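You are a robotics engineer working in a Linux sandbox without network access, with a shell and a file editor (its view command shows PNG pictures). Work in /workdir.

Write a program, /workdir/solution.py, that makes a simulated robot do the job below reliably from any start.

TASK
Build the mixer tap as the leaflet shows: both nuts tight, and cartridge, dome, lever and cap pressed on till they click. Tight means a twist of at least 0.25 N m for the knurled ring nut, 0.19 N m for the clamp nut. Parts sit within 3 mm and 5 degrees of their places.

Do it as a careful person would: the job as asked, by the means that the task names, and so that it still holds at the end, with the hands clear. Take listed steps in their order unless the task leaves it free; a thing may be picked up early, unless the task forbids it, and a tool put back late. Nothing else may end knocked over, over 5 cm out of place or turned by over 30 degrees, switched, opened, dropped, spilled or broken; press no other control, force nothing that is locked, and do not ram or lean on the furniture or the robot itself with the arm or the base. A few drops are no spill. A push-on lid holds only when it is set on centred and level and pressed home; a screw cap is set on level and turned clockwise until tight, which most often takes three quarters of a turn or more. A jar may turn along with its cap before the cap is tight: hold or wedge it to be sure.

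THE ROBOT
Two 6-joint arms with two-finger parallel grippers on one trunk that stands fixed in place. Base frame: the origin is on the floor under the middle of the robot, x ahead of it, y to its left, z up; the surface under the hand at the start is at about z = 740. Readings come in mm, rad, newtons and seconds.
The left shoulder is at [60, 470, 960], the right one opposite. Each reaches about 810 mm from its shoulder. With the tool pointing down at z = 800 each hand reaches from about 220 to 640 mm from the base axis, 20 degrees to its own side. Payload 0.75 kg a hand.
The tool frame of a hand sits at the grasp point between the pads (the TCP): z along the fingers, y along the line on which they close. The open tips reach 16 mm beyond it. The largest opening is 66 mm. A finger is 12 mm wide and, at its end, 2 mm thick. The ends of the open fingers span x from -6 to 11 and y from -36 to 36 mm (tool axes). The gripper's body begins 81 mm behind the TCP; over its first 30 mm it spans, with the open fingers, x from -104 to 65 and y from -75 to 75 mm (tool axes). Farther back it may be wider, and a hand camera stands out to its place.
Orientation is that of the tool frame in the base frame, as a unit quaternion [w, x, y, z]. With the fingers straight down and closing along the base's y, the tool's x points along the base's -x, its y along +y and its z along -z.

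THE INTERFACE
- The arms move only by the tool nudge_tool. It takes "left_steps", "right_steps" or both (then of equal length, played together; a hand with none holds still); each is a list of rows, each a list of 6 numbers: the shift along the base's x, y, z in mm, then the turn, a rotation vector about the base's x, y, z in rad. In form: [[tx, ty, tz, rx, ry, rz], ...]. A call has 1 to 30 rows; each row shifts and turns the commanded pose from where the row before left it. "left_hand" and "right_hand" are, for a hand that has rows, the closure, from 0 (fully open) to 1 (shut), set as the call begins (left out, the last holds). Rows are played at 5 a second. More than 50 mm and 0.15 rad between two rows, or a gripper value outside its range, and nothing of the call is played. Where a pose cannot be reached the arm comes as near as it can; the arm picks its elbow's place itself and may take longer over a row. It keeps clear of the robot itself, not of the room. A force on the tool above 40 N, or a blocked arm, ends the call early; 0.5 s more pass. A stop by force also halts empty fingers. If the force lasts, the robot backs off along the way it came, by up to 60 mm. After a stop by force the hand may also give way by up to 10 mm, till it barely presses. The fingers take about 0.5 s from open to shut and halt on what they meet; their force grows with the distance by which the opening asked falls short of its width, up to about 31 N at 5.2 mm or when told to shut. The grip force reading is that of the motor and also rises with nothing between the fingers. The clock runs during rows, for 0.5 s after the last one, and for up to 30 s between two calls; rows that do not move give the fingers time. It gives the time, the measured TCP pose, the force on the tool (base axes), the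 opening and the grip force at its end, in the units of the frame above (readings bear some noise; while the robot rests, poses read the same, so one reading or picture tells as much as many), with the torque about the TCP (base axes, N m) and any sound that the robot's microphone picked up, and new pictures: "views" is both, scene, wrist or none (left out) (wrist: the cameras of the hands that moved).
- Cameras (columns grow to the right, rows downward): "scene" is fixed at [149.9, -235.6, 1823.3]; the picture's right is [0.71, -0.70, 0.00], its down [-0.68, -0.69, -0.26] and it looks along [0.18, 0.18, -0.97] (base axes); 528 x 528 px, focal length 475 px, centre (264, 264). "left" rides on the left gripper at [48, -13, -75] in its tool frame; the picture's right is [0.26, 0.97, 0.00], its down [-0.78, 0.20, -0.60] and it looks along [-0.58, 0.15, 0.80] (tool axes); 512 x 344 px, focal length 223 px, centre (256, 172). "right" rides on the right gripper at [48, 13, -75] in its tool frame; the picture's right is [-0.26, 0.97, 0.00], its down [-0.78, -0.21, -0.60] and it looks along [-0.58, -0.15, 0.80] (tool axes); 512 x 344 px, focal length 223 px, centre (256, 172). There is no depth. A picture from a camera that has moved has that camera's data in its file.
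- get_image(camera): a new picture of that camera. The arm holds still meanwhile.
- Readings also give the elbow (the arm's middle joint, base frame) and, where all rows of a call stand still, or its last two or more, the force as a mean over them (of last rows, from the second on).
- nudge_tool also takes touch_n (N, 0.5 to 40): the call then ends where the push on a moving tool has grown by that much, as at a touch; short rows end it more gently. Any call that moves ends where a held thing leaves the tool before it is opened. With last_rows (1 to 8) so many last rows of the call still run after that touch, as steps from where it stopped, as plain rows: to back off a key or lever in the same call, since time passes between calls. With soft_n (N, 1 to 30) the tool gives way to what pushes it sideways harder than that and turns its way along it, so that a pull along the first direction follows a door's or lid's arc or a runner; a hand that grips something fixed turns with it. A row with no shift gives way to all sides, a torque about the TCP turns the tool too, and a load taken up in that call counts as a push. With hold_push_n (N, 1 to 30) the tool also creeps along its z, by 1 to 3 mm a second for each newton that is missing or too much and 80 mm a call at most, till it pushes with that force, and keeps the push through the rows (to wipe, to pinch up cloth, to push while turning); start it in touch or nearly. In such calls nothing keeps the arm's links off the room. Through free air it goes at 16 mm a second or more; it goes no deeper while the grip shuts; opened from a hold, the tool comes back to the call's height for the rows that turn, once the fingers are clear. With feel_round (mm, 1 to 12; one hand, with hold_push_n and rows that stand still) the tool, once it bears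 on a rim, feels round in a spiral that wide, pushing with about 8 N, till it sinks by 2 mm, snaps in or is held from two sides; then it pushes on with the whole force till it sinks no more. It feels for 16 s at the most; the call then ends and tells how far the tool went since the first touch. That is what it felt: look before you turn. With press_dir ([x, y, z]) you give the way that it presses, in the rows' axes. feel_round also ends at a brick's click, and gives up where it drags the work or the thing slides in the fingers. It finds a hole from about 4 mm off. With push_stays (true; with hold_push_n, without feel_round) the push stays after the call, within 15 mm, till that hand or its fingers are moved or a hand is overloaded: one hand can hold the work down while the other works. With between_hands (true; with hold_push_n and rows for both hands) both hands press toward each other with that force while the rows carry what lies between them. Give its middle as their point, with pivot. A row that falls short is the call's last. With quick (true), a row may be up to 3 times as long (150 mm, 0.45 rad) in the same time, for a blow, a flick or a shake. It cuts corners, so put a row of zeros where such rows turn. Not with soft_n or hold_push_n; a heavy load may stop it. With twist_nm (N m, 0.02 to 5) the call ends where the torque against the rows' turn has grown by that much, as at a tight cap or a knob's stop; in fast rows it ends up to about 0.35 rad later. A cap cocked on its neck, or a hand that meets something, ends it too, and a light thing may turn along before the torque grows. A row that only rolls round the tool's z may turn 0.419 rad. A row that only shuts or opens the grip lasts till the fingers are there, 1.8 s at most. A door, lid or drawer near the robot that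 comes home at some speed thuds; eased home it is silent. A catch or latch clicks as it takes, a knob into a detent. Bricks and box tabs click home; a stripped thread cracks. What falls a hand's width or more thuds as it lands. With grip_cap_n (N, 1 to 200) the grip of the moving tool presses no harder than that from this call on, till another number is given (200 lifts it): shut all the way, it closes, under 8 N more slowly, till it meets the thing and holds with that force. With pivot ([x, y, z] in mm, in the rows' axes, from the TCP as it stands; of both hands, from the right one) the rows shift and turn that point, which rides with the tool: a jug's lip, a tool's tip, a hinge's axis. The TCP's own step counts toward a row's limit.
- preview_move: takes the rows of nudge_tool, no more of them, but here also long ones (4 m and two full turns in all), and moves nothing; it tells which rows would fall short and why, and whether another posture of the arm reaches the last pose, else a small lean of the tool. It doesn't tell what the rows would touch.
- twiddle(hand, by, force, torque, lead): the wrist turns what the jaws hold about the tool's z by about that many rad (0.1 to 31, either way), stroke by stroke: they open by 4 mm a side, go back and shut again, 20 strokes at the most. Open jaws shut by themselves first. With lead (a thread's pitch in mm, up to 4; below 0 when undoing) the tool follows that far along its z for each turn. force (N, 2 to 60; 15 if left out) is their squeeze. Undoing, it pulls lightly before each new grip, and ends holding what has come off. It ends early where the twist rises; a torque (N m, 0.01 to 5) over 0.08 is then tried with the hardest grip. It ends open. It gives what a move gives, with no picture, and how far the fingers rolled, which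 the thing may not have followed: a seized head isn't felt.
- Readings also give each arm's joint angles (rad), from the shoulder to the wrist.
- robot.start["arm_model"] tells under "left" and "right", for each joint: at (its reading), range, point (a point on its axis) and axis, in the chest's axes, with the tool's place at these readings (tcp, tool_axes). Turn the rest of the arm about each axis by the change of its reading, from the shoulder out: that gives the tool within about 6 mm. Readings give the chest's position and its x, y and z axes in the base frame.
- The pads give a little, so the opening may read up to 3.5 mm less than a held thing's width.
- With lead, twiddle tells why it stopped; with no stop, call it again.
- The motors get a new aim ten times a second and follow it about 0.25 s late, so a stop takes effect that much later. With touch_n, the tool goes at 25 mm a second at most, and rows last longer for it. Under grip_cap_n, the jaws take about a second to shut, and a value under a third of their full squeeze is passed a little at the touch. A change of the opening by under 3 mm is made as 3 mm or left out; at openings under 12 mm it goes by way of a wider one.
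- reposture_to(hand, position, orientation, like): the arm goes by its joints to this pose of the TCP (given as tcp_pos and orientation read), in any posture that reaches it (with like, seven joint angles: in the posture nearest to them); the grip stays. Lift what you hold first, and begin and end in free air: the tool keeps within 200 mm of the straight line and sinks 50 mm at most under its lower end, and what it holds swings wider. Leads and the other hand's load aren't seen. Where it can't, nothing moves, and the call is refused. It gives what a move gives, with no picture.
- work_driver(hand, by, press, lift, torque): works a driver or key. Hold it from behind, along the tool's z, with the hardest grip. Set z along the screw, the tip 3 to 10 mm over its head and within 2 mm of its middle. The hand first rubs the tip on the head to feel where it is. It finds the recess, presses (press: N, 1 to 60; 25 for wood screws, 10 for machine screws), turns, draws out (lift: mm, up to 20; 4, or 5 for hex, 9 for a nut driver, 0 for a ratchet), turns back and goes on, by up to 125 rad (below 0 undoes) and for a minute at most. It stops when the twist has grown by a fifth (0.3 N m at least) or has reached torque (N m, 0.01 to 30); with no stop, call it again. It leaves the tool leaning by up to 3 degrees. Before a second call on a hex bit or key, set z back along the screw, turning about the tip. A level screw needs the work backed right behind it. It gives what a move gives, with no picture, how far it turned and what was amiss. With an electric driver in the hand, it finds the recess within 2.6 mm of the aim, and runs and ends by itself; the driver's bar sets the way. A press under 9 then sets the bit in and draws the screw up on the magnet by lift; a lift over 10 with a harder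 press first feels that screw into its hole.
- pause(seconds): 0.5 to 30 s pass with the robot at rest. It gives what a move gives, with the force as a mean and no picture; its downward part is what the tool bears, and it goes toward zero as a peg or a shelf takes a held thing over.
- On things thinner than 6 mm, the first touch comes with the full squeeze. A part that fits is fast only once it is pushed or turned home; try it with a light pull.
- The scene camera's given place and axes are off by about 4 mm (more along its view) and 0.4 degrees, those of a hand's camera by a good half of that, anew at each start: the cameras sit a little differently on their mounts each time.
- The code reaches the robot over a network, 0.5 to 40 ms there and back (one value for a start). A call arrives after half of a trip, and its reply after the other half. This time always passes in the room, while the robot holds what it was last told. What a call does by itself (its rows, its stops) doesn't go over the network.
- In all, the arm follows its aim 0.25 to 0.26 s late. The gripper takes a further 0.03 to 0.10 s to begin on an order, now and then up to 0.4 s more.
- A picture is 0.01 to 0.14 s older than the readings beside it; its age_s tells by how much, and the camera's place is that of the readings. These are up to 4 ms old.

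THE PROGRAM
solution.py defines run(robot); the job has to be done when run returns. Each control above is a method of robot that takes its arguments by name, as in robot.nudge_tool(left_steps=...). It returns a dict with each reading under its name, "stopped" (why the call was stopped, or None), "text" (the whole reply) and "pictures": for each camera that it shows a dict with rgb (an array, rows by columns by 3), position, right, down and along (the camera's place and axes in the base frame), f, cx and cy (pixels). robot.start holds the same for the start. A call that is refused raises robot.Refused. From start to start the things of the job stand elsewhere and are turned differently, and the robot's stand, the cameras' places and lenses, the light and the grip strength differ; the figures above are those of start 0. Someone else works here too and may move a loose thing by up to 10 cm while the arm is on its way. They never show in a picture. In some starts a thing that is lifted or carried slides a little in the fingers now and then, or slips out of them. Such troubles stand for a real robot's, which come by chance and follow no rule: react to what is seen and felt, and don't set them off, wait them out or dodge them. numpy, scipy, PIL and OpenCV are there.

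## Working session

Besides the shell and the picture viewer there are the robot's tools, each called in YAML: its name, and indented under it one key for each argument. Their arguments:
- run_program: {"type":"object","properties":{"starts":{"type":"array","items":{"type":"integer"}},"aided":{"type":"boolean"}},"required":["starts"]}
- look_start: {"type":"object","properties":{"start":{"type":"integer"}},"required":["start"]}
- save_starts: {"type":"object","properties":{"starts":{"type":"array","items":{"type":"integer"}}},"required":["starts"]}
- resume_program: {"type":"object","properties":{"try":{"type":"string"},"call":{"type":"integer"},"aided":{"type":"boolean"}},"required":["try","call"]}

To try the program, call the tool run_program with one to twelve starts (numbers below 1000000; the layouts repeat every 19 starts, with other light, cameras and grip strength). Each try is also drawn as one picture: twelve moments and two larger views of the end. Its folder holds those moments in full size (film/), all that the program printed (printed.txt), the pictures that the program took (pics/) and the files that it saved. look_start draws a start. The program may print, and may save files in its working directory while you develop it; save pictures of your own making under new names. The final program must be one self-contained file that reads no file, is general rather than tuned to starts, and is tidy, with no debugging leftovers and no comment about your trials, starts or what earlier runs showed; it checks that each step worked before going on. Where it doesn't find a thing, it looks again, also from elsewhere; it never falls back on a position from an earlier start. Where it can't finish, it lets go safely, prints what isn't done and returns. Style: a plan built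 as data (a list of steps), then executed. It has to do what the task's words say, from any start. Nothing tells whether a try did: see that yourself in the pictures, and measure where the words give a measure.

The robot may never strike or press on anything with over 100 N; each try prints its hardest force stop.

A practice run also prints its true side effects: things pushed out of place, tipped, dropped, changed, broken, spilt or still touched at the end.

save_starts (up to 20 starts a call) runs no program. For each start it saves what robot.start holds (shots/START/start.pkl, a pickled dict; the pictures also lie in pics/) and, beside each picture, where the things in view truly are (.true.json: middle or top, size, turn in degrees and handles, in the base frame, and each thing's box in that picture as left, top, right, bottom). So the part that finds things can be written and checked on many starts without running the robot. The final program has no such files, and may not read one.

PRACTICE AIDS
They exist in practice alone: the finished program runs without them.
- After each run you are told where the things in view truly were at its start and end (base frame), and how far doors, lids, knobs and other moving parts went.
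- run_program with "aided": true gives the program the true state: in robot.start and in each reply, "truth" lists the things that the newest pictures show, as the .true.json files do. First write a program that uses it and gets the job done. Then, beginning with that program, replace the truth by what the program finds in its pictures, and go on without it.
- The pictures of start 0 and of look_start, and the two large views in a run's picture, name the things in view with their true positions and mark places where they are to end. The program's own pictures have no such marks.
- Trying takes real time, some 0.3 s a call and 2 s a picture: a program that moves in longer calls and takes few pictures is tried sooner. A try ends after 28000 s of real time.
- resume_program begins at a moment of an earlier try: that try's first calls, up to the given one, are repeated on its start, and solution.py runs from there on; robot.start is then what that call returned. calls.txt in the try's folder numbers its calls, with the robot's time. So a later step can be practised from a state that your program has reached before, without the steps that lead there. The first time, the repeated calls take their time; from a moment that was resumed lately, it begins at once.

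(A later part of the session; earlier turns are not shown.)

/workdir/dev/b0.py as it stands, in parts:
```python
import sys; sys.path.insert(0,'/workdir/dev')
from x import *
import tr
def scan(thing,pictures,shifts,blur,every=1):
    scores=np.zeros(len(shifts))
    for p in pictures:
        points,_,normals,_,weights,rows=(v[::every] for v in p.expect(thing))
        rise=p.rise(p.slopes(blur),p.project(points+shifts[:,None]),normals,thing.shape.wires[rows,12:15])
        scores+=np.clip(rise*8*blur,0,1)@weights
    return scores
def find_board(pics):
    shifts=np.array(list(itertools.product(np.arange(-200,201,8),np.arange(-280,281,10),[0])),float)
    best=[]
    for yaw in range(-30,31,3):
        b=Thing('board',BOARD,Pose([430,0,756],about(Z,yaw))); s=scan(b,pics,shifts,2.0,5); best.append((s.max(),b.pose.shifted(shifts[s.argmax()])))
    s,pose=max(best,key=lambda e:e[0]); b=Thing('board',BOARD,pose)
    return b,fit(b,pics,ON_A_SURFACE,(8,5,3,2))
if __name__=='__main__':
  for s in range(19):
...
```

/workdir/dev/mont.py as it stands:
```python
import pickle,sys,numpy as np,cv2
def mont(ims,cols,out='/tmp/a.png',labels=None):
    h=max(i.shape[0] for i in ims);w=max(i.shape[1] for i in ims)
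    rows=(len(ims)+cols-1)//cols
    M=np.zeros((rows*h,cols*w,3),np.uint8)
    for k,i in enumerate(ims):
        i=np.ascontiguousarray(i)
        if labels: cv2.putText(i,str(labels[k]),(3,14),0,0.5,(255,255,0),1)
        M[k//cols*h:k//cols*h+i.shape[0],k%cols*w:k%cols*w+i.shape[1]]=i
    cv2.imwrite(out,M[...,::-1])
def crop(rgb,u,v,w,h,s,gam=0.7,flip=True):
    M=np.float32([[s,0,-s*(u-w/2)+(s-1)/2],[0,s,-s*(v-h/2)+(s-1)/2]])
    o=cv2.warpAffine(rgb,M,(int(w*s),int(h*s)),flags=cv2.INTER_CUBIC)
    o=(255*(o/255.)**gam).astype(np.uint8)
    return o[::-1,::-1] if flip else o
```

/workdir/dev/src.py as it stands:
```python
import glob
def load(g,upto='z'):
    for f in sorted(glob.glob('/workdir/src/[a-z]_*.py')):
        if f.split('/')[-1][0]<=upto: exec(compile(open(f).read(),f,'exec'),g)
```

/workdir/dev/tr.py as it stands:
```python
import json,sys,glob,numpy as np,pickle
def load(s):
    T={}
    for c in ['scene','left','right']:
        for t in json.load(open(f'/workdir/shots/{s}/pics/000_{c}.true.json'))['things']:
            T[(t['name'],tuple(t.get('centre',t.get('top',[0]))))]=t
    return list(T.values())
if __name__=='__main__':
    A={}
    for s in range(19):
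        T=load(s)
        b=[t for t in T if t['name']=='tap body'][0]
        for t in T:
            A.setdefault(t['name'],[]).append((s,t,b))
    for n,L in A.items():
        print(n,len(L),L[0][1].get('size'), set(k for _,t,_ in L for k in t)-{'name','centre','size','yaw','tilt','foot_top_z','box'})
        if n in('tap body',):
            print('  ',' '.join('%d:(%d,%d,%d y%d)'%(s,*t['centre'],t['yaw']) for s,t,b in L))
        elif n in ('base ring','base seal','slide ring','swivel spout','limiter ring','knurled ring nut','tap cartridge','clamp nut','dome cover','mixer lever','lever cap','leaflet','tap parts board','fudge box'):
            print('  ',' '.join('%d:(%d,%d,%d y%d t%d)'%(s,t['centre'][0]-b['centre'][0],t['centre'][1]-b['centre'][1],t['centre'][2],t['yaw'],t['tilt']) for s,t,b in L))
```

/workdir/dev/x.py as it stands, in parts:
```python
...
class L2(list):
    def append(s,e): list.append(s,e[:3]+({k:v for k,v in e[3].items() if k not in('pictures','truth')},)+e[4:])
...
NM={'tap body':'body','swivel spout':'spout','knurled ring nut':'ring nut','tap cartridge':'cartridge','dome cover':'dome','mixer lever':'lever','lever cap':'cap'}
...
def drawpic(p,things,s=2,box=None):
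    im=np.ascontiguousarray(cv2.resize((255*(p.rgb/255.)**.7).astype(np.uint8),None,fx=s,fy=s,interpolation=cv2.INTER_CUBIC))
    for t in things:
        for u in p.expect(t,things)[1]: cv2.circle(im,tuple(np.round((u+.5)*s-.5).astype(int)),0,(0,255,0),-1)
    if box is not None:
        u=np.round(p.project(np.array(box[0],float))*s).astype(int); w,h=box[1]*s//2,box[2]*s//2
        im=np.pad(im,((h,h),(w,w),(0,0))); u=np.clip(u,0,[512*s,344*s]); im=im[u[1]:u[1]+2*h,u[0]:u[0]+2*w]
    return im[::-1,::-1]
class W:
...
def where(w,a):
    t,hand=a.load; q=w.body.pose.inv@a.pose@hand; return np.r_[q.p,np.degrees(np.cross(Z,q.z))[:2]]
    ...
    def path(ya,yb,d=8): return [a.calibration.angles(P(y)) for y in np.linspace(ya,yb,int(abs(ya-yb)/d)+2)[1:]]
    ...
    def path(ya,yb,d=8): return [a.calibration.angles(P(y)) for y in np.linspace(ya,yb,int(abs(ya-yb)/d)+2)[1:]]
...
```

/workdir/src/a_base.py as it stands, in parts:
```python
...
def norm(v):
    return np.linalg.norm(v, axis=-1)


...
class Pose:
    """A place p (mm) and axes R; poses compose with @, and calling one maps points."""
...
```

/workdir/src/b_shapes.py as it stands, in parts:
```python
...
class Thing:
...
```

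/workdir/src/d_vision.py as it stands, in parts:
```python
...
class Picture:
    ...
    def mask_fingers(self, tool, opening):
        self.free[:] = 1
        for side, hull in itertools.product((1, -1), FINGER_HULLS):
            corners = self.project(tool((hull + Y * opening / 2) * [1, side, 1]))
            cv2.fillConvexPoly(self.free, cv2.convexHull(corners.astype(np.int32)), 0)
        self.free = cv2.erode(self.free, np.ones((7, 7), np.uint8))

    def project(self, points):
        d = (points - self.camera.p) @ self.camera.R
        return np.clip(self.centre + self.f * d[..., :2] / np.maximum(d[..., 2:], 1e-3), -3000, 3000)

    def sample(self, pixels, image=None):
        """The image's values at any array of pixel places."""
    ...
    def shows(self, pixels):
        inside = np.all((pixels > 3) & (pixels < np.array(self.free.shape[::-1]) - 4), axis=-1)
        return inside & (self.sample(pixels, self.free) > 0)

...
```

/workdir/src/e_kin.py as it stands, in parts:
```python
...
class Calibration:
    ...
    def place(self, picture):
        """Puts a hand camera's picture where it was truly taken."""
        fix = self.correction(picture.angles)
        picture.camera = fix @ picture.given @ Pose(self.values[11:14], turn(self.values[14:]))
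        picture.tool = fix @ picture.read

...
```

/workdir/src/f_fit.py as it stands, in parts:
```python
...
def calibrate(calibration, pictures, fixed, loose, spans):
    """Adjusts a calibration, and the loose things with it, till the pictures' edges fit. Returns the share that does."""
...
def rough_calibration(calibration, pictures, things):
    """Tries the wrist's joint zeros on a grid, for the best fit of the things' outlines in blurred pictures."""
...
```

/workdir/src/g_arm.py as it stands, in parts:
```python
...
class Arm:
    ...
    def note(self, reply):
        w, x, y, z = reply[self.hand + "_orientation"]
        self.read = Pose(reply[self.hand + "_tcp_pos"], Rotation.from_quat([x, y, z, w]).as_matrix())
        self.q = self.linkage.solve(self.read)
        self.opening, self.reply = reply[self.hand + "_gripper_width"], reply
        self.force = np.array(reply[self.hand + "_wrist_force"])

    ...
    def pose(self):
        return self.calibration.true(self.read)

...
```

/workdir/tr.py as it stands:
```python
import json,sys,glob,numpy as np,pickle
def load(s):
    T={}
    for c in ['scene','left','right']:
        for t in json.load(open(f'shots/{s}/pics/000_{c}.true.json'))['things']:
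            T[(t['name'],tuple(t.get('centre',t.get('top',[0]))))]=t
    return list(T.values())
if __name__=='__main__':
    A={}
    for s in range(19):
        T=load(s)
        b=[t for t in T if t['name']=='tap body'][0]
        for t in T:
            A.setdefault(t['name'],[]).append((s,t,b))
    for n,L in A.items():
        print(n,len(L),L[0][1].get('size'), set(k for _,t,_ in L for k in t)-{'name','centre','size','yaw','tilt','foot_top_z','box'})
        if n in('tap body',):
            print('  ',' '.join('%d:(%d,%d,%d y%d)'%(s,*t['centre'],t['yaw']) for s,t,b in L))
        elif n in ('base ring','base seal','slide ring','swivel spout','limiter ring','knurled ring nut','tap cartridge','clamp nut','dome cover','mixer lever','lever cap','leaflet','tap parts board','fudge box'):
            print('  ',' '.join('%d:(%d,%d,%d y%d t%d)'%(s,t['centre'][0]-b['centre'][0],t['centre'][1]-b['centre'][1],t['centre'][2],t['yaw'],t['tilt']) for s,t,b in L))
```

run_program:
  starts: [19,20,21,22,23,24,25,26,27,28]
  aided: true

```text
start 19: the program ran to its end; ended at 77 s after 41 calls; force stops 0; side effects: none; picture: runs/030_start19/film.png
truly, at the start (base frame, mm): base seal middle [366.0, 76.0, 765.0], turned -90.0 degrees; base ring middle [325.0, -28.0, 762.0], turned 146.0 degrees; slide ring middle [366.0, 161.0, 766.0], turned -90.0 degrees; swivel spout middle [580.0, -307.0, 761.0], turned 88.0 degrees; slide ring middle [466.0, 161.0, 766.0], turned -90.0 degrees; limiter ring middle [386.0, -169.0, 760.0], turned -84.0 degrees; knurled ring nut middle [313.0, 279.0, 757.0], turned 123.0 degrees; tap cartridge middle [408.0, -366.0, 773.0], turned 178.0 degrees; clamp nut middle [438.0, 303.0, 761.0], turned 111.0 degrees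; dome cover middle [300.0, -117.0, 768.0], turned 166.0 degrees; mixer lever middle [348.0, -283.0, 769.0], turned 0.0 degrees; lever cap middle [301.0, -187.0, 753.0], turned -45.0 degrees; tap body middle [441.0, -49.0, 820.0], turned -90.0 degrees; tap parts board middle [416.0, -49.0, 760.0], turned -90.0 degrees
truly, at the end (base frame, mm): base seal middle [366.0, 76.0, 765.0], turned -90.0 degrees; base ring middle [325.0, -28.0, 762.0], turned 146.0 degrees; slide ring middle [366.0, 161.0, 766.0], turned -90.0 degrees; swivel spout middle [580.0, -307.0, 761.0], turned 88.0 degrees; slide ring middle [466.0, 161.0, 766.0], turned -90.0 degrees; limiter ring middle [386.0, -169.0, 760.0], turned -84.0 degrees; knurled ring nut middle [313.0, 279.0, 757.0], turned 123.0 degrees; tap cartridge middle [408.0, -366.0, 773.0], turned 178.0 degrees; clamp nut middle [438.0, 303.0, 761.0], turned 111.0 degrees; dome cover middle [300.0, -117.0, 768.0], turned 166.0 degrees; mixer lever middle [348.0, -283.0, 769.0], turned 0.0 degrees; lever cap middle [301.0, -187.0, 753.0], turned -45.0 degrees; brown mailer left inner wall middle [358.0, -533.0, 741.0], turned to 0.0 degrees (shut 90.0, open 0.0); brown mailer left wall top middle [358.0, -567.0, 741.0], turned to 0.0 degrees (shut 90.0, open 0.0); brown mailer left front ear middle [269.0, -611.0, 741.0], turned to -0.0 degrees (shut 90.0, open 0.0); fudge box middle [446.0, -462.0, 749.0], turned -3.0 degrees
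truly, parts that move: brown mailer left inner wall turns from 90 (shut) to 0 (open) degrees: 0 at the start, 0 to 0 on the way, 0 at the end; brown mailer left wall top turns from 90 (shut) to 0 (open) degrees: 0 at the start, 0 to 0 on the way, 0 at the end; brown mailer left front ear turns from 90 (shut) to 0 (open) degrees: -0 at the start, -0 to -0 on the way, -0 at the end; brown mailer left outer wall turns from 90 (shut) to 0 (open) degrees: -0 at the start, -0 to -0 on the way, -0 at the end
[9, 9]

start 20: the program ran to its end; ended at 76 s after 41 calls; force stops 0; side effects: none; picture: runs/030_start20/film.png
truly, at the start (base frame, mm): base seal middle [416.0, 26.0, 765.0], turned -90.0 degrees; base ring middle [541.0, 33.0, 762.0], turned -101.0 degrees; slide ring middle [416.0, 111.0, 766.0], turned -90.0 degrees; swivel spout middle [528.0, -300.0, 787.0], turned 0.0 degrees; slide ring middle [516.0, 111.0, 766.0], turned -90.0 degrees; limiter ring middle [367.0, -35.0, 760.0], turned 70.0 degrees; knurled ring nut middle [378.0, 198.0, 762.0], turned -55.0 degrees; tap cartridge middle [370.0, -156.0, 774.0], turned 23.0 degrees; clamp nut middle [539.0, 204.0, 766.0], turned -37.0 degrees; dome cover middle [461.0, -289.0, 772.0], turned -90.0 degrees; mixer lever middle [358.0, -378.0, 769.0], turned -14.0 degrees; lever cap middle [430.0, -359.0, 761.0], turned 47.0 degrees; tap body middle [491.0, -99.0, 820.0], turned -90.0 degrees; tap parts board middle [466.0, -99.0, 760.0], turned -90.0 degrees; fudge box middle [496.0, -512.0, 749.0], turned -3.0 degrees
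truly, at the end (base frame, mm): base seal middle [416.0, 26.0, 765.0], turned -90.0 degrees; base ring middle [541.0, 33.0, 762.0], turned -101.0 degrees; slide ring middle [416.0, 111.0, 766.0], turned -90.0 degrees; swivel spout middle [528.0, -300.0, 787.0], turned 0.0 degrees; slide ring middle [516.0, 111.0, 766.0], turned -90.0 degrees; limiter ring middle [367.0, -35.0, 760.0], turned 70.0 degrees; knurled ring nut middle [378.0, 198.0, 762.0], turned -55.0 degrees; tap cartridge middle [370.0, -156.0, 774.0], turned 23.0 degrees; clamp nut middle [539.0, 204.0, 766.0], turned -37.0 degrees; dome cover middle [461.0, -289.0, 772.0], turned -90.0 degrees; mixer lever middle [358.0, -378.0, 769.0], turned -14.0 degrees; lever cap middle [430.0, -359.0, 761.0], turned 47.0 degrees; cup divider middle [493.0, 534.0, 806.0], turned -90.0 degrees; brown mailer left inner wall middle [408.0, -583.0, 741.0], turned to 0.0 degrees (shut 90.0, open 0.0); brown mailer left front ear middle [319.0, -661.0, 741.0], turned to -0.0 degrees (shut 90.0, open 0.0); brown mailer left wall top middle [408.0, -617.0, 741.0], turned to 0.0 degrees (shut 90.0, open 0.0)
truly, parts that move: brown mailer left inner wall turns from 90 (shut) to 0 (open) degrees: 0 at the start, 0 to 0 on the way, 0 at the end; brown mailer left front ear turns from 90 (shut) to 0 (open) degrees: -0 at the start, -0 to -0 on the way, -0 at the end; brown mailer left wall top turns from 90 (shut) to 0 (open) degrees: 0 at the start, 0 to 0 on the way, 0 at the end; brown mailer left outer wall turns from 90 (shut) to 0 (open) degrees: -0 at the start, -0 to -0 on the way, -0 at the end
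[9, 9]

start 21: the program ran to its end; ended at 75 s after 41 calls; force stops 0; side effects: none; picture: runs/030_start21/film.png
truly, at the start (base frame, mm): base seal middle [416.0, 26.0, 765.0], turned -90.0 degrees; base ring middle [516.0, 26.0, 762.0], turned -90.0 degrees; slide ring middle [416.0, 111.0, 766.0], turned -90.0 degrees; swivel spout middle [620.0, -308.0, 761.0], turned 80.0 degrees; slide ring middle [516.0, 111.0, 766.0], turned -90.0 degrees; limiter ring middle [355.0, -174.0, 755.0], turned -112.0 degrees; knurled ring nut middle [367.0, 229.0, 758.0], turned 103.0 degrees; tap cartridge middle [461.0, -214.0, 790.0], turned -90.0 degrees; clamp nut middle [504.0, 218.0, 766.0], turned -46.0 degrees; dome cover middle [461.0, -289.0, 772.0], turned -90.0 degrees; mixer lever middle [398.0, -333.0, 769.0], turned 0.0 degrees; lever cap middle [450.0, -433.0, 761.0], turned 8.0 degrees; tap body middle [491.0, -99.0, 820.0], turned -90.0 degrees; tap parts board middle [466.0, -99.0, 760.0], turned -90.0 degrees
truly, at the end (base frame, mm): base ring middle [516.0, 26.0, 762.0], turned -90.0 degrees; swivel spout middle [620.0, -308.0, 761.0], turned 80.0 degrees; limiter ring middle [355.0, -174.0, 755.0], turned -112.0 degrees; knurled ring nut middle [367.0, 229.0, 758.0], turned 103.0 degrees; tap cartridge middle [461.0, -214.0, 790.0], turned -90.0 degrees; dome cover middle [461.0, -289.0, 772.0], turned -90.0 degrees; mixer lever middle [398.0, -333.0, 769.0], turned 0.0 degrees; lever cap middle [450.0, -433.0, 761.0], turned 8.0 degrees; brown mailer left inner wall middle [409.0, -583.0, 741.0], turned to 0.0 degrees (shut 90.0, open 0.0); brown mailer left front ear middle [320.0, -661.0, 741.0], turned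 to -0.0 degrees (shut 90.0, open 0.0); brown mailer left wall top middle [409.0, -617.0, 741.0], turned to 0.0 degrees (shut 90.0, open 0.0); fudge box middle [496.0, -512.0, 749.0], turned -3.0 degrees; brown mailer left outer wall middle [409.0, -652.0, 741.0], turned to -0.0 degrees (shut 90.0, open 0.0)
truly, parts that move: brown mailer left inner wall turns from 90 (shut) to 0 (open) degrees: 0 at the start, 0 to 0 on the way, 0 at the end; brown mailer left front ear turns from 90 (shut) to 0 (open) degrees: -0 at the start, -0 to -0 on the way, -0 at the end; brown mailer left wall top turns from 90 (shut) to 0 (open) degrees: 0 at the start, 0 to 0 on the way, 0 at the end; brown mailer left outer wall turns from 90 (shut) to 0 (open) degrees: -0 at the start, -0 to -0 on the way, -0 at the end; brown mailer left back ear turns from 90 (shut) to 0 (open) degrees: 0 at the start, 0 to 0 on the way, 0 at the end
[9, 9]

start 22: the program ran to its end; ended at 75 s after 41 calls; force stops 0; side effects: none; picture: runs/030_start22/film.png
truly, at the start (base frame, mm): base seal middle [416.0, 26.0, 765.0], turned -90.0 degrees; base ring middle [516.0, 26.0, 762.0], turned -90.0 degrees; slide ring middle [416.0, 111.0, 766.0], turned -90.0 degrees; swivel spout middle [528.0, -300.0, 787.0], turned 0.0 degrees; slide ring middle [516.0, 111.0, 766.0], turned -90.0 degrees; limiter ring middle [355.0, -235.0, 755.0], turned -83.0 degrees; knurled ring nut middle [406.0, 233.0, 762.0], turned 97.0 degrees; tap cartridge middle [385.0, -62.0, 773.0], turned -18.0 degrees; clamp nut middle [498.0, 250.0, 762.0], turned -75.0 degrees; dome cover middle [346.0, -134.0, 767.0], turned -46.0 degrees; mixer lever middle [390.0, -370.0, 769.0],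 turned -36.0 degrees; lever cap middle [486.0, -461.0, 745.0], turned 177.0 degrees; tap body middle [491.0, -99.0, 820.0], turned -90.0 degrees; tap parts board middle [466.0, -99.0, 760.0], turned -90.0 degrees; fudge box middle [496.0, -512.0, 749.0], turned -3.0 degrees
truly, at the end (base frame, mm): base seal middle [416.0, 26.0, 765.0], turned -90.0 degrees; base ring middle [516.0, 26.0, 762.0], turned -90.0 degrees; slide ring middle [416.0, 111.0, 766.0], turned -90.0 degrees; swivel spout middle [528.0, -300.0, 787.0], turned 0.0 degrees; slide ring middle [516.0, 111.0, 766.0], turned -90.0 degrees; limiter ring middle [355.0, -235.0, 755.0], turned -83.0 degrees; knurled ring nut middle [406.0, 233.0, 762.0], turned 97.0 degrees; tap cartridge middle [385.0, -62.0, 773.0], turned -18.0 degrees; clamp nut middle [498.0, 250.0, 762.0], turned -75.0 degrees; dome cover middle [346.0, -134.0, 767.0], turned -46.0 degrees; mixer lever middle [390.0, -370.0, 769.0], turned -36.0 degrees; lever cap middle [486.0, -461.0, 745.0], turned 177.0 degrees; cup divider middle [493.0, 534.0, 806.0], turned -90.0 degrees; brown mailer left inner wall middle [408.0, -583.0, 741.0], turned to 0.0 degrees (shut 90.0, open 0.0); brown mailer left front ear middle [319.0, -661.0, 741.0], turned to -0.0 degrees (shut 90.0, open 0.0); brown mailer left wall top middle [408.0, -617.0, 741.0], turned to 0.0 degrees (shut 90.0, open 0.0)
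truly, parts that move: brown mailer left inner wall turns from 90 (shut) to 0 (open) degrees: 0 at the start, 0 to 0 on the way, 0 at the end; brown mailer left front ear turns from 90 (shut) to 0 (open) degrees: -0 at the start, -0 to -0 on the way, -0 at the end; brown mailer left wall top turns from 90 (shut) to 0 (open) degrees: 0 at the start, 0 to 0 on the way, 0 at the end; brown mailer left outer wall turns from 90 (shut) to 0 (open) degrees: -0 at the start, -0 to -0 on the way, -0 at the end
[9, 9]

start 23: the program ran to its end; ended at 75 s after 41 calls; force stops 0; side effects: none; picture: runs/030_start23/film.png
truly, at the start (base frame, mm): base seal middle [416.0, 26.0, 765.0], turned -90.0 degrees; base ring middle [516.0, 26.0, 762.0], turned -90.0 degrees; slide ring middle [416.0, 111.0, 766.0], turned -90.0 degrees; swivel spout middle [528.0, -300.0, 787.0], turned 0.0 degrees; slide ring middle [516.0, 111.0, 766.0], turned -90.0 degrees; limiter ring middle [346.0, -57.0, 752.0], turned -60.0 degrees; knurled ring nut middle [570.0, 226.0, 757.0], turned 75.0 degrees; tap cartridge middle [402.0, -128.0, 774.0], turned -3.0 degrees; clamp nut middle [488.0, 238.0, 766.0], turned 87.0 degrees; dome cover middle [461.0, -289.0, 772.0], turned -90.0 degrees; mixer lever middle [398.0, -333.0, 769.0], turned 0.0 degrees; lever cap middle [400.0, -429.0, 761.0], turned 91.0 degrees; tap body middle [491.0, -99.0, 820.0], turned -90.0 degrees; tap parts board middle [466.0, -99.0, 760.0], turned -90.0 degrees; leaflet middle [738.0, -110.0, 873.0], turned -93.0 degrees; fudge box middle [496.0, -512.0, 749.0], turned -3.0 degrees
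truly, at the end (base frame, mm): base seal middle [416.0, 26.0, 765.0], turned -90.0 degrees; base ring middle [516.0, 26.0, 762.0], turned -90.0 degrees; slide ring middle [416.0, 111.0, 766.0], turned -90.0 degrees; swivel spout middle [528.0, -300.0, 787.0], turned 0.0 degrees; slide ring middle [516.0, 111.0, 766.0], turned -90.0 degrees; limiter ring middle [346.0, -57.0, 752.0], turned -60.0 degrees; knurled ring nut middle [570.0, 226.0, 757.0], turned 75.0 degrees; tap cartridge middle [402.0, -128.0, 774.0], turned -3.0 degrees; dome cover middle [461.0, -289.0, 772.0], turned -90.0 degrees; mixer lever middle [398.0, -333.0, 769.0], turned 0.0 degrees; lever cap middle [400.0, -429.0, 761.0], turned 91.0 degrees; brown mailer left inner wall middle [408.0, -583.0, 741.0], turned to 0.0 degrees (shut 90.0, open 0.0); brown mailer left front ear middle [319.0, -661.0, 741.0], turned to -0.0 degrees (shut 90.0, open 0.0); brown mailer left wall top middle [408.0, -617.0, 741.0], turned to 0.0 degrees (shut 90.0, open 0.0); fudge box middle [496.0, -512.0, 749.0], turned -3.0 degrees; brown mailer left outer wall middle [408.0, -652.0, 741.0], turned to -0.0 degrees (shut 90.0, open 0.0)
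truly, parts that move: brown mailer left inner wall turns from 90 (shut) to 0 (open) degrees: 0 at the start, 0 to 0 on the way, 0 at the end; brown mailer left wall top turns from 90 (shut) to 0 (open) degrees: 0 at the start, 0 to 0 on the way, 0 at the end; brown mailer left outer wall turns from 90 (shut) to 0 (open) degrees: -0 at the start, -0 to -0 on the way, -0 at the end; brown mailer left front ear turns from 90 (shut) to 0 (open) degrees: -0 at the start, -0 to -0 on the way, -0 at the end; brown mailer left back ear turns from 90 (shut) to 0 (open) degrees: 0 at the start, 0 to 0 on the way, 0 at the end
[9, 9]

start 24: the program ran to its end; ended at 75 s after 41 calls; force stops 0; side effects: none; picture: runs/030_start24/film.png
truly, at the start (base frame, mm): base seal middle [316.0, 76.0, 765.0], turned -90.0 degrees; base ring middle [416.0, 76.0, 762.0], turned -90.0 degrees; slide ring middle [316.0, 161.0, 766.0], turned -90.0 degrees; swivel spout middle [516.0, -279.0, 761.0], turned 84.0 degrees; slide ring middle [416.0, 161.0, 766.0], turned -90.0 degrees; limiter ring middle [293.0, -38.0, 760.0], turned 125.0 degrees; knurled ring nut middle [304.0, 286.0, 762.0], turned 98.0 degrees; tap cartridge middle [297.0, -153.0, 773.0], turned -148.0 degrees; clamp nut middle [400.0, 275.0, 766.0], turned -167.0 degrees; dome cover middle [402.0, -400.0, 768.0], turned 82.0 degrees; mixer lever middle [247.0, -270.0, 769.0], turned -102.0 degrees; lever cap middle [384.0, -185.0, 761.0], turned -170.0 degrees; tap body middle [391.0, -49.0, 820.0], turned -90.0 degrees; tap parts board middle [366.0, -49.0, 760.0], turned -90.0 degrees; fudge box middle [396.0, -462.0, 749.0], turned -3.0 degrees; brown mailer left inner wall middle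 [308.0, -533.0, 741.0], turned to 0.0 degrees (shut 90.0, open 0.0)
truly, at the end (base frame, mm): base seal middle [316.0, 76.0, 765.0], turned -90.0 degrees; base ring middle [416.0, 76.0, 762.0], turned -90.0 degrees; slide ring middle [316.0, 161.0, 766.0], turned -90.0 degrees; swivel spout middle [516.0, -279.0, 761.0], turned 84.0 degrees; slide ring middle [416.0, 161.0, 766.0], turned -90.0 degrees; limiter ring middle [293.0, -38.0, 760.0], turned 125.0 degrees; knurled ring nut middle [304.0, 286.0, 762.0], turned 98.0 degrees; tap cartridge middle [297.0, -153.0, 773.0], turned -148.0 degrees; clamp nut middle [400.0, 275.0, 766.0], turned -167.0 degrees; dome cover middle [402.0, -400.0, 768.0], turned 82.0 degrees; mixer lever middle [247.0, -270.0, 769.0], turned -102.0 degrees; lever cap middle [384.0, -185.0, 761.0], turned -170.0 degrees; brown mailer left inner wall middle [308.0, -533.0, 741.0], turned to 0.0 degrees (shut 90.0, open 0.0); brown mailer left wall top middle [308.0, -567.0, 741.0], turned to 0.0 degrees (shut 90.0, open 0.0); fudge box middle [396.0, -462.0, 749.0], turned -3.0 degrees; brown mailer left outer wall middle [308.0, -602.0, 741.0], turned to -0.0 degrees (shut 90.0, open 0.0)
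truly, parts that move: brown mailer left inner wall turns from 90 (shut) to 0 (open) degrees: 0 at the start, 0 to 0 on the way, 0 at the end; brown mailer left wall top turns from 90 (shut) to 0 (open) degrees: 0 at the start, 0 to 0 on the way, 0 at the end; brown mailer left back ear turns from 90 (shut) to 0 (open) degrees: 0 at the start, 0 to 0 on the way, 0 at the end; brown mailer left outer wall turns from 90 (shut) to 0 (open) degrees: -0 at the start, -0 to -0 on the way, -0 at the end
[9, 9]

start 25: the program ran to its end; ended at 78 s after 41 calls; force stops 0; side effects: none; picture: runs/030_start25/film.png
truly, at the start (base frame, mm): base seal middle [416.0, 76.0, 765.0], turned -90.0 degrees; base ring middle [371.0, -6.0, 762.0], turned 152.0 degrees; slide ring middle [416.0, 161.0, 766.0], turned -90.0 degrees; swivel spout middle [553.0, -265.0, 787.0], turned -5.0 degrees; slide ring middle [516.0, 161.0, 766.0], turned -90.0 degrees; limiter ring middle [458.0, -304.0, 760.0], turned -28.0 degrees; knurled ring nut middle [412.0, 270.0, 762.0], turned 71.0 degrees; tap cartridge middle [389.0, -93.0, 774.0], turned 69.0 degrees; clamp nut middle [561.0, 241.0, 766.0], turned -81.0 degrees; dome cover middle [461.0, -239.0, 772.0], turned -90.0 degrees; mixer lever middle [325.0, -210.0, 755.0], turned -157.0 degrees; lever cap middle [414.0, -398.0, 753.0], turned -151.0 degrees; tap body middle [491.0, -49.0, 820.0], turned -90.0 degrees; tap parts board middle [466.0, -49.0, 760.0], turned -90.0 degrees
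truly, at the end (base frame, mm): base seal middle [416.0, 76.0, 765.0], turned -90.0 degrees; base ring middle [371.0, -6.0, 762.0], turned 152.0 degrees; slide ring middle [416.0, 161.0, 766.0], turned -90.0 degrees; swivel spout middle [553.0, -265.0, 787.0], turned -5.0 degrees; slide ring middle [516.0, 161.0, 766.0], turned -90.0 degrees; limiter ring middle [458.0, -304.0, 760.0], turned -28.0 degrees; knurled ring nut middle [412.0, 270.0, 762.0], turned 71.0 degrees; tap cartridge middle [389.0, -93.0, 774.0], turned 69.0 degrees; clamp nut middle [561.0, 241.0, 766.0], turned -81.0 degrees; dome cover middle [461.0, -239.0, 772.0], turned -90.0 degrees; mixer lever middle [325.0, -210.0, 755.0], turned -157.0 degrees; lever cap middle [414.0, -398.0, 753.0], turned -151.0 degrees; brown mailer left front ear middle [319.0, -611.0, 741.0], turned to -0.0 degrees (shut 90.0, open 0.0); brown mailer left inner wall middle [408.0, -533.0, 741.0], turned to 0.0 degrees (shut 90.0, open 0.0); brown mailer left wall top middle [408.0, -567.0, 741.0], turned to 0.0 degrees (shut 90.0, open 0.0); cup divider middle [493.0, 584.0, 806.0], turned -90.0 degrees
truly, parts that move: brown mailer left front ear turns from 90 (shut) to 0 (open) degrees: -0 at the start, -0 to -0 on the way, -0 at the end; brown mailer left inner wall turns from 90 (shut) to 0 (open) degrees: 0 at the start, 0 to 0 on the way, 0 at the end; brown mailer left wall top turns from 90 (shut) to 0 (open) degrees: 0 at the start, 0 to 0 on the way, 0 at the end; brown mailer left outer wall turns from 90 (shut) to 0 (open) degrees: -0 at the start, -0 to -0 on the way, -0 at the end
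[9, 9]

start 26: the program ran to its end; ended at 77 s after 41 calls; force stops 0; side effects: none; picture: runs/030_start26/film.png
truly, at the start (base frame, mm): base seal middle [416.0, 26.0, 765.0], turned -90.0 degrees; base ring middle [516.0, 26.0, 762.0], turned -90.0 degrees; slide ring middle [416.0, 111.0, 766.0], turned -90.0 degrees; swivel spout middle [528.0, -300.0, 787.0], turned 0.0 degrees; slide ring middle [516.0, 111.0, 766.0], turned -90.0 degrees; limiter ring middle [372.0, -129.0, 760.0], turned 43.0 degrees; knurled ring nut middle [364.0, 239.0, 756.0], turned -168.0 degrees; tap cartridge middle [461.0, -214.0, 790.0], turned -90.0 degrees; clamp nut middle [446.0, 208.0, 766.0], turned 25.0 degrees; dome cover middle [461.0, -289.0, 772.0], turned -90.0 degrees; mixer lever middle [398.0, -333.0, 769.0], turned 0.0 degrees; lever cap middle [516.0, -457.0, 745.0], turned -12.0 degrees; tap body middle [491.0, -99.0, 820.0], turned -90.0 degrees; tap parts board middle [466.0, -99.0, 760.0], turned -90.0 degrees; leaflet middle [697.0, -200.0, 873.0], turned -92.0 degrees; fudge box middle [496.0, -512.0, 749.0], turned -3.0 degrees
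truly, at the end (base frame, mm): base seal middle [416.0, 26.0, 765.0], turned -90.0 degrees; base ring middle [516.0, 26.0, 762.0], turned -90.0 degrees; slide ring middle [416.0, 111.0, 766.0], turned -90.0 degrees; swivel spout middle [528.0, -300.0, 787.0], turned 0.0 degrees; slide ring middle [516.0, 111.0, 766.0], turned -90.0 degrees; limiter ring middle [372.0, -129.0, 760.0], turned 43.0 degrees; knurled ring nut middle [364.0, 239.0, 756.0], turned -168.0 degrees; tap cartridge middle [461.0, -214.0, 790.0], turned -90.0 degrees; clamp nut middle [446.0, 208.0, 766.0], turned 25.0 degrees; dome cover middle [461.0, -289.0, 772.0], turned -90.0 degrees; mixer lever middle [398.0, -333.0, 769.0], turned 0.0 degrees; lever cap middle [516.0, -457.0, 745.0], turned -12.0 degrees; cup divider middle [493.0, 534.0, 806.0], turned -90.0 degrees; brown mailer left inner wall middle [408.0, -583.0, 741.0], turned to 0.0 degrees (shut 90.0, open 0.0); brown mailer left front ear middle [319.0, -661.0, 741.0], turned to -0.0 degrees (shut 90.0, open 0.0); brown mailer left wall top middle [408.0, -617.0, 741.0], turned to 0.0 degrees (shut 90.0, open 0.0)
truly, parts that move: brown mailer left inner wall turns from 90 (shut) to 0 (open) degrees: 0 at the start, 0 to 0 on the way, 0 at the end; brown mailer left front ear turns from 90 (shut) to 0 (open) degrees: -0 at the start, -0 to -0 on the way, -0 at the end; brown mailer left wall top turns from 90 (shut) to 0 (open) degrees: 0 at the start, 0 to 0 on the way, 0 at the end; brown mailer left outer wall turns from 90 (shut) to 0 (open) degrees: -0 at the start, -0 to -0 on the way, -0 at the end
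[9, 9]

start 27: the program ran to its end; ended at 75 s after 41 calls; force stops 0; side effects: none; picture: runs/030_start27/film.png
truly, at the start (base frame, mm): base seal middle [416.0, 26.0, 765.0], turned -90.0 degrees; base ring middle [516.0, 26.0, 762.0], turned -90.0 degrees; slide ring middle [416.0, 111.0, 766.0], turned -90.0 degrees; swivel spout middle [528.0, -300.0, 787.0], turned 0.0 degrees; slide ring middle [516.0, 111.0, 766.0], turned -90.0 degrees; limiter ring middle [346.0, -141.0, 752.0], turned 100.0 degrees; knurled ring nut middle [376.0, 220.0, 762.0], turned 76.0 degrees; tap cartridge middle [387.0, -66.0, 774.0], turned 124.0 degrees; clamp nut middle [531.0, 252.0, 762.0], turned 48.0 degrees; dome cover middle [461.0, -289.0, 772.0], turned -90.0 degrees; mixer lever middle [398.0, -333.0, 769.0], turned 0.0 degrees; lever cap middle [461.0, -420.0, 761.0], turned -13.0 degrees; tap body middle [491.0, -99.0, 820.0], turned -90.0 degrees; tap parts board middle [466.0, -99.0, 760.0], turned -90.0 degrees; fudge box middle [496.0, -512.0, 749.0], turned -3.0 degrees
truly, at the end (base frame, mm): base seal middle [416.0, 26.0, 765.0], turned -90.0 degrees; base ring middle [516.0, 26.0, 762.0], turned -90.0 degrees; slide ring middle [416.0, 111.0, 766.0], turned -90.0 degrees; swivel spout middle [528.0, -300.0, 787.0], turned 0.0 degrees; slide ring middle [516.0, 111.0, 766.0], turned -90.0 degrees; limiter ring middle [346.0, -141.0, 752.0], turned 100.0 degrees; knurled ring nut middle [376.0, 220.0, 762.0], turned 76.0 degrees; tap cartridge middle [387.0, -66.0, 774.0], turned 124.0 degrees; clamp nut middle [531.0, 252.0, 762.0], turned 48.0 degrees; dome cover middle [461.0, -289.0, 772.0], turned -90.0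 degrees; mixer lever middle [398.0, -333.0, 769.0], turned 0.0 degrees; lever cap middle [461.0, -420.0, 761.0], turned -13.0 degrees; cup divider middle [493.0, 534.0, 806.0], turned -90.0 degrees; brown mailer left inner wall middle [409.0, -583.0, 741.0], turned to 0.0 degrees (shut 90.0, open 0.0); brown mailer left front ear middle [320.0, -661.0, 741.0], turned to -0.0 degrees (shut 90.0, open 0.0); brown mailer left wall top middle [409.0, -617.0, 741.0], turned to 0.0 degrees (shut 90.0, open 0.0)
truly, parts that move: brown mailer left inner wall turns from 90 (shut) to 0 (open) degrees: 0 at the start, 0 to 0 on the way, 0 at the end; brown mailer left front ear turns from 90 (shut) to 0 (open) degrees: -0 at the start, -0 to -0 on the way, -0 at the end; brown mailer left wall top turns from 90 (shut) to 0 (open) degrees: 0 at the start, 0 to 0 on the way, 0 at the end; brown mailer left outer wall turns from 90 (shut) to 0 (open) degrees: -0 at the start, -0 to -0 on the way, -0 at the end
[9, 9]

start 28: the program ran to its end; ended at 77 s after 41 calls; force stops 0; side effects: none; picture: runs/030_start28/film.png
truly, at the start (base frame, mm): base seal middle [366.0, 126.0, 765.0], turned -90.0 degrees; base ring middle [479.0, 137.0, 762.0], turned 172.0 degrees; slide ring middle [366.0, 211.0, 766.0], turned -90.0 degrees; swivel spout middle [478.0, -200.0, 787.0], turned 0.0 degrees; slide ring middle [466.0, 211.0, 766.0], turned -90.0 degrees; limiter ring middle [348.0, -114.0, 760.0], turned -90.0 degrees; knurled ring nut middle [410.0, 337.0, 762.0], turned 41.0 degrees; tap cartridge middle [411.0, -114.0, 790.0], turned -90.0 degrees; clamp nut middle [515.0, 347.0, 760.0], turned 75.0 degrees; dome cover middle [297.0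, -43.0, 767.0], turned -118.0 degrees; mixer lever middle [348.0, -233.0, 769.0], turned 0.0 degrees; lever cap middle [377.0, -336.0, 761.0], turned 123.0 degrees; tap body middle [441.0, 1.0, 820.0], turned -90.0 degrees; tap parts board middle [416.0, 1.0, 760.0], turned -90.0 degrees; leaflet middle [726.0, -19.0, 873.0], turned -103.0 degrees; fudge box middle [446.0, -412.0, 749.0], turned -3.0 degrees
truly, at the end (base frame, mm): base seal middle [366.0, 126.0, 765.0], turned -90.0 degrees; base ring middle [479.0, 137.0, 762.0], turned 172.0 degrees; slide ring middle [366.0, 211.0, 766.0], turned -90.0 degrees; swivel spout middle [478.0, -200.0, 787.0], turned 0.0 degrees; slide ring middle [466.0, 211.0, 766.0], turned -90.0 degrees; limiter ring middle [348.0, -114.0, 760.0], turned -90.0 degrees; knurled ring nut middle [410.0, 337.0, 762.0], turned 41.0 degrees; tap cartridge middle [411.0, -114.0, 790.0], turned -90.0 degrees; clamp nut middle [515.0, 347.0, 760.0], turned 75.0 degrees; dome cover middle [297.0, -43.0, 767.0], turned -118.0 degrees; mixer lever middle [348.0, -233.0, 769.0], turned 0.0 degrees; lever cap middle [377.0, -336.0, 761.0], turned 123.0 degrees; brown mailer left front ear middle [269.0, -561.0, 741.0], turned to -0.0 degrees (shut 90.0, open 0.0); brown mailer left inner wall middle [358.0, -483.0, 741.0], turned to 0.0 degrees (shut 90.0, open 0.0); brown mailer left wall top middle [358.0, -517.0, 741.0], turned to 0.0 degrees (shut 90.0, open 0.0); brown mailer left outer wall middle [358.0, -552.0, 741.0], turned to -0.0 degrees (shut 90.0, open 0.0)
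truly, parts that move: brown mailer left inner wall turns from 90 (shut) to 0 (open) degrees: 0 at the start, 0 to 0 on the way, 0 at the end; brown mailer left wall top turns from 90 (shut) to 0 (open) degrees: 0 at the start, 0 to 0 on the way, 0 at the end; brown mailer left outer wall turns from 90 (shut) to 0 (open) degrees: -0 at the start, -0 to -0 on the way, -0 at the end; brown mailer left front ear turns from 90 (shut) to 0 (open) degrees: -0 at the start, -0 to -0 on the way, -0 at the end
[9, 9]
```

```bash
cd /workdir; export OMP_NUM_THREADS=1 OPENBLAS_NUM_THREADS=1
mkdir -p /tmp/sv; cat > dev/s0.py <<'EOF'
import sys; sys.path.insert(0,'/workdir/dev')
from x import *
from b0 import find_board,scan
import glob
class Fake:
    def __init__(s,st): s.start=st
def pic(a,r):
    a.note(r); p=Picture(r['pictures'][a.hand]); p.read,p.angles=a.read,a.q; a.calibration.place(p); p.mask_fingers(p.tool,a.opening); return p
def load(s):
    d=pickle.load(open(glob.glob(f'/workdir/runs/*_start{s}/survey.pkl')[0],'rb')); arms={h:Arm(Fake(d['start']),h) for h in HANDS}
    T=[]
    for t in d['truth']:
        if 'size' in t and not any(u['name']==t['name'] and norm(np.subtract(u['centre'],t['centre']))<20 for u in T): T.append(t)
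    return d,arms,[dict(t,name=NM.get(t['name'],t['name'])) for t in T]
def cached(s):
    d,arms,T=load(s); c=pickle.load(open(f'/tmp/sv/{s}.pkl','rb')); pics=[]
    for h,a in arms.items():
        a.calibration.values=c[h]; pics+=[pic(a,r) for r in d['pics'][h]]
    board,body=Thing('board',BOARD,c['board']),Thing('body',SHAPES['body'],c['body'])
    b=np.array([t for t in T if t['name']=='body'][0]['centre'])+[-25,0,-64]
    for t in T: t['centre']=board.pose(np.array(t['centre'])-b)
    return pics,board,body,T,arms
if __name__=='__main__':
  for s in map(int,sys.argv[1:]):
    d,arms,T=load(s); t0=time.process_time(); sc=[Picture(d['start']['pictures']['scene']),Picture(d['scene'])]
    board,g=find_board(sc[1:]); body=Thing('body',SHAPES['body'],board.pose@Pose([25,0,0])); c={}
    for h,a in arms.items():
        pics=[pic(a,r) for r in d['pics'][h]]
        rough_calibration(a.calibration,pics,[board,body]); calibrate(a.calibration,pics,[board,body],[],(16,12,8,6))
        f=calibrate(a.calibration,pics,[board],[body],(4,3,2,2)); v=c[h]=a.calibration.values
        for p in pics: p.mask_fingers(p.tool,66)
        print(s,h[0],'%.2f %.2f'%(g,f),np.degrees(v[:6]).round(1),v[6:9].round(1),v[11:14].round(1),board.pose.inv(body.pose.p),'%.1f'%(time.process_time()-t0))
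    c['board'],c['body']=board.pose,body.pose; pickle.dump(c,open(f'/tmp/sv/{s}.pkl','wb'))
EOF
python3 dev/s0.py 19 20 21 22 23 > /tmp/o1 & python3 dev/s0.py 24 25 26 27 28 > /tmp/o2; wait; cat /tmp/o1 /tmp/o2
```

```text
19 l 0.87 0.72 [ 0.4  0.5  0.1 -1.1  0.9  2.4] [10.6  3.6  1.1] [-0.  -0.1 -0.1] [24.88  0.23  0.05] 3.9
19 r 0.87 0.71 [ 0.3  0.  -0.2 -1.2 -0.1 -0.7] [ 5.1  3.8 -2.7] [ 1.9  0.1 -1.9] [24.79 -0.5   0.16] 5.6
20 l 0.54 0.70 [-0.1  0.   0.2  0.2  0.7 -0.2] [ 1.7 -0.3 -0.1] [-0.5  0.3  3. ] [24.7   0.29  0.11] 3.6
20 r 0.54 0.68 [-0.3  0.1  0.1  1.1  1.7  3.2] [ 4.7 -2.3 -0.6] [ 0.9 -0.5  0. ] [24.99 -0.08 -0.12] 5.3
21 l 0.52 0.75 [-0.1  0.1  0.4  0.1  1.6  4.4] [1.6 6.2 2.2] [ 0.4 -3.1  0.7] [24.93 -0.   -0.14] 3.5
21 r 0.52 0.76 [-0.6  0.2 -0.4  1.9 -2.5 -0.8] [-15.7   3.9   1.1] [-1.8 -1.3  2.6] [25.08  0.27 -0.28] 5.4
22 l 0.77 0.72 [-0.5  0.5 -0.6  0.4 -2.6  1.8] [-2.7  5.6  0. ] [-1.8 -0.5  2.7] [24.97  0.07 -0.08] 4.1
22 r 0.77 0.70 [-0.7 -0.2  0.2  1.3  1.   4.9] [ 8.5  2.5 -0.1] [-1.3  2.1 -0.7] [24.93 -0.15 -0.05] 5.9
23 l 0.41 0.69 [ 0.2 -0.1  0.1 -1.8  1.3  1.1] [ 4.   4.3 -5. ] [-0.5 -0.4  4.1] [24.51  0.34  0.22] 3.7
23 r 0.41 0.66 [ 0.5 -0.2  0.2 -2.5 -1.2 -0.2] [-9.9  4.8  1.9] [ 1.8  1.4 -4.8] [24.65 -0.6   0.38] 5.5
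24 l 0.83 0.75 [ 1.6 -0.1 -0.5 -6.3  1.4 -0. ] [15.8 14.  -0.3] [-1.  -1.9  0.9] [25.17 -0.04 -0.31] 3.8
24 r 0.83 0.67 [ 0.9  0.3 -0.  -4.  -1.1  0.5] [ 2.7 11.1 -2.9] [-1.2 -1.3  2.9] [24.91 -0.81  0.18] 5.5
25 l 0.76 0.73 [-1.   0.4 -0.3  2.7 -0.4 -0.8] [-5.3 -1.3 -0.4] [ 0.9  1.1 -1.4] [24.87  0.05 -0.03] 3.7
25 r 0.76 0.63 [-1.1  0.3  0.1  2.9 -1.7  0.6] [-10.8  -2.5  -1.4] [ 1.4  1.6 -1.8] [24.98 -0.3  -0.03] 4.9
26 l 0.71 0.70 [ 0.5  0.4  0.  -1.6 -0.1 -1.4] [ 7.5  7.5 -0.4] [-1.8  0.6 -0.1] [24.61  0.26  0.17] 3.8
26 r 0.71 0.70 [ 0.1 -0.1 -0.6 -0.5  1.1  0.8] [ 9.   5.9 -3.8] [ 1.1 -0.7 -3.4] [25.01 -0.38  0.1 ] 5.6
27 l 0.82 0.72 [ 0.1  0.3  0.1 -0.6 -2.2  0.4] [-9.4 -7.6  3.2] [-1.3 -0.2 -0.5] [24.88  0.04 -0.09] 3.5
27 r 0.82 0.69 [ 0.2 -0.   0.1 -0.9  1.7  4.8] [ 2.3 -7.3 -1.2] [0.6 0.2 0.7] [24.86 -0.06  0.07] 4.7
28 l 0.62 0.68 [-0.4 -0.3  0.3  1.8 -0.9 -1.3] [-7.1  3.6 -0.3] [2.7 2.2 0.3] [24.66  0.19  0.21] 3.6
28 r 0.62 0.69 [ 1.1  0.4 -0.2 -3.3  0.7  0.8] [-3.8  8.1  1.2] [-1.2  2.2  0.6] [24.93  0.05  0.03] 5.5
```

```bash
cd /workdir; export OMP_NUM_THREADS=1 OPENBLAS_NUM_THREADS=1; cat > dev/s1.py <<'EOF'
import sys; sys.path.insert(0,'/workdir/dev')
from s0 import *
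def ortho(p,board,z,step=1.25):
    xs,ys=np.arange(220,-230,-step),np.arange(430,-430,-step)
    G=board.pose(np.stack([*np.meshgrid(xs,ys,indexing='ij'),np.full((len(xs),len(ys)),z)],-1)); u=p.project(G)
    ok=p.shows(u)&(norm(G-p.camera.p)<480); return p.sample(u),ok
if __name__=='__main__':
  ims=[]
  for s in map(int,sys.argv[1:]):
    pics,board,body,T,arms=cached(s); O=[ortho(p,board,8) for p in pics]
    A=np.array([np.where(ok[...,None],im,np.nan) for im,ok in O]); n=np.isfinite(A[...,0]).sum(0)
    import warnings; warnings.simplefilter('ignore')
    med=np.nan_to_num(np.nanmedian(A,0)); ims.append((255*(med/255)**.7).astype(np.uint8)); print(s,n.min(),np.median(n))
  mont(ims,2,'/tmp/a.png',sys.argv[1:])
EOF
python3 dev/s1.py 19 21 22 24 25 26
```

```text
19 0 5.0
21 0 5.0
22 0 5.0
24 0 5.0
25 0 5.0
26 0 5.0
```

View /tmp/a.png

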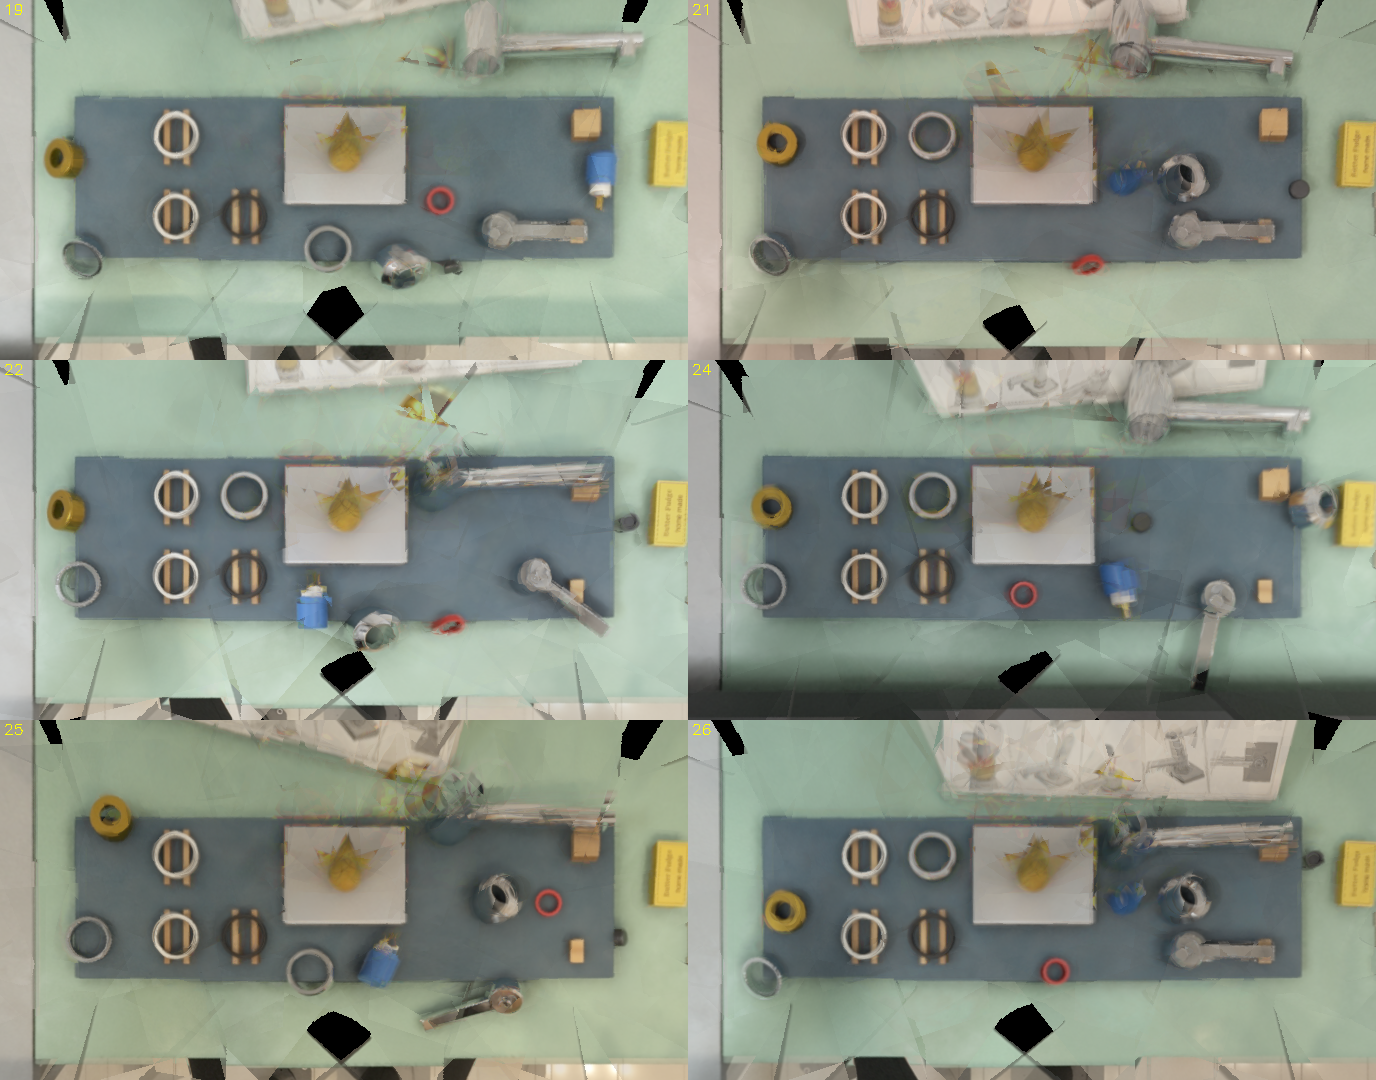

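```bash
cd /workdir; export OMP_NUM_THREADS=1 OPENBLAS_NUM_THREADS=1; cat > dev/s2.py <<'EOF'
import sys; sys.path.insert(0,'/workdir/dev')
from s0 import *
def crops(s,name,n=4,sc=3,size=(150,110),things=None,data=None,centre=None):
    pics,board,body,T,arms=data or cached(s); c=centre if centre is not None else [t for t in T if t['name']==name][0]['centre']
    ps=sorted([p for p in pics if p.shows(p.project(c))],key=lambda p:norm(p.camera.p-c))[:n]
    return [drawpic(p,things or [],sc,(c,*size)) for p in ps]
if __name__=='__main__':
    ims=crops(19,'spout',3,2,(230,150))+crops(24,'spout',3,2,(230,150))+crops(22,'spout',3,2,(230,150))+crops(25,'lever',3,3,(153,100))
    mont(ims,3,'/tmp/a.png')
EOF
python3 dev/s2.py
```

```text
(no output)
```

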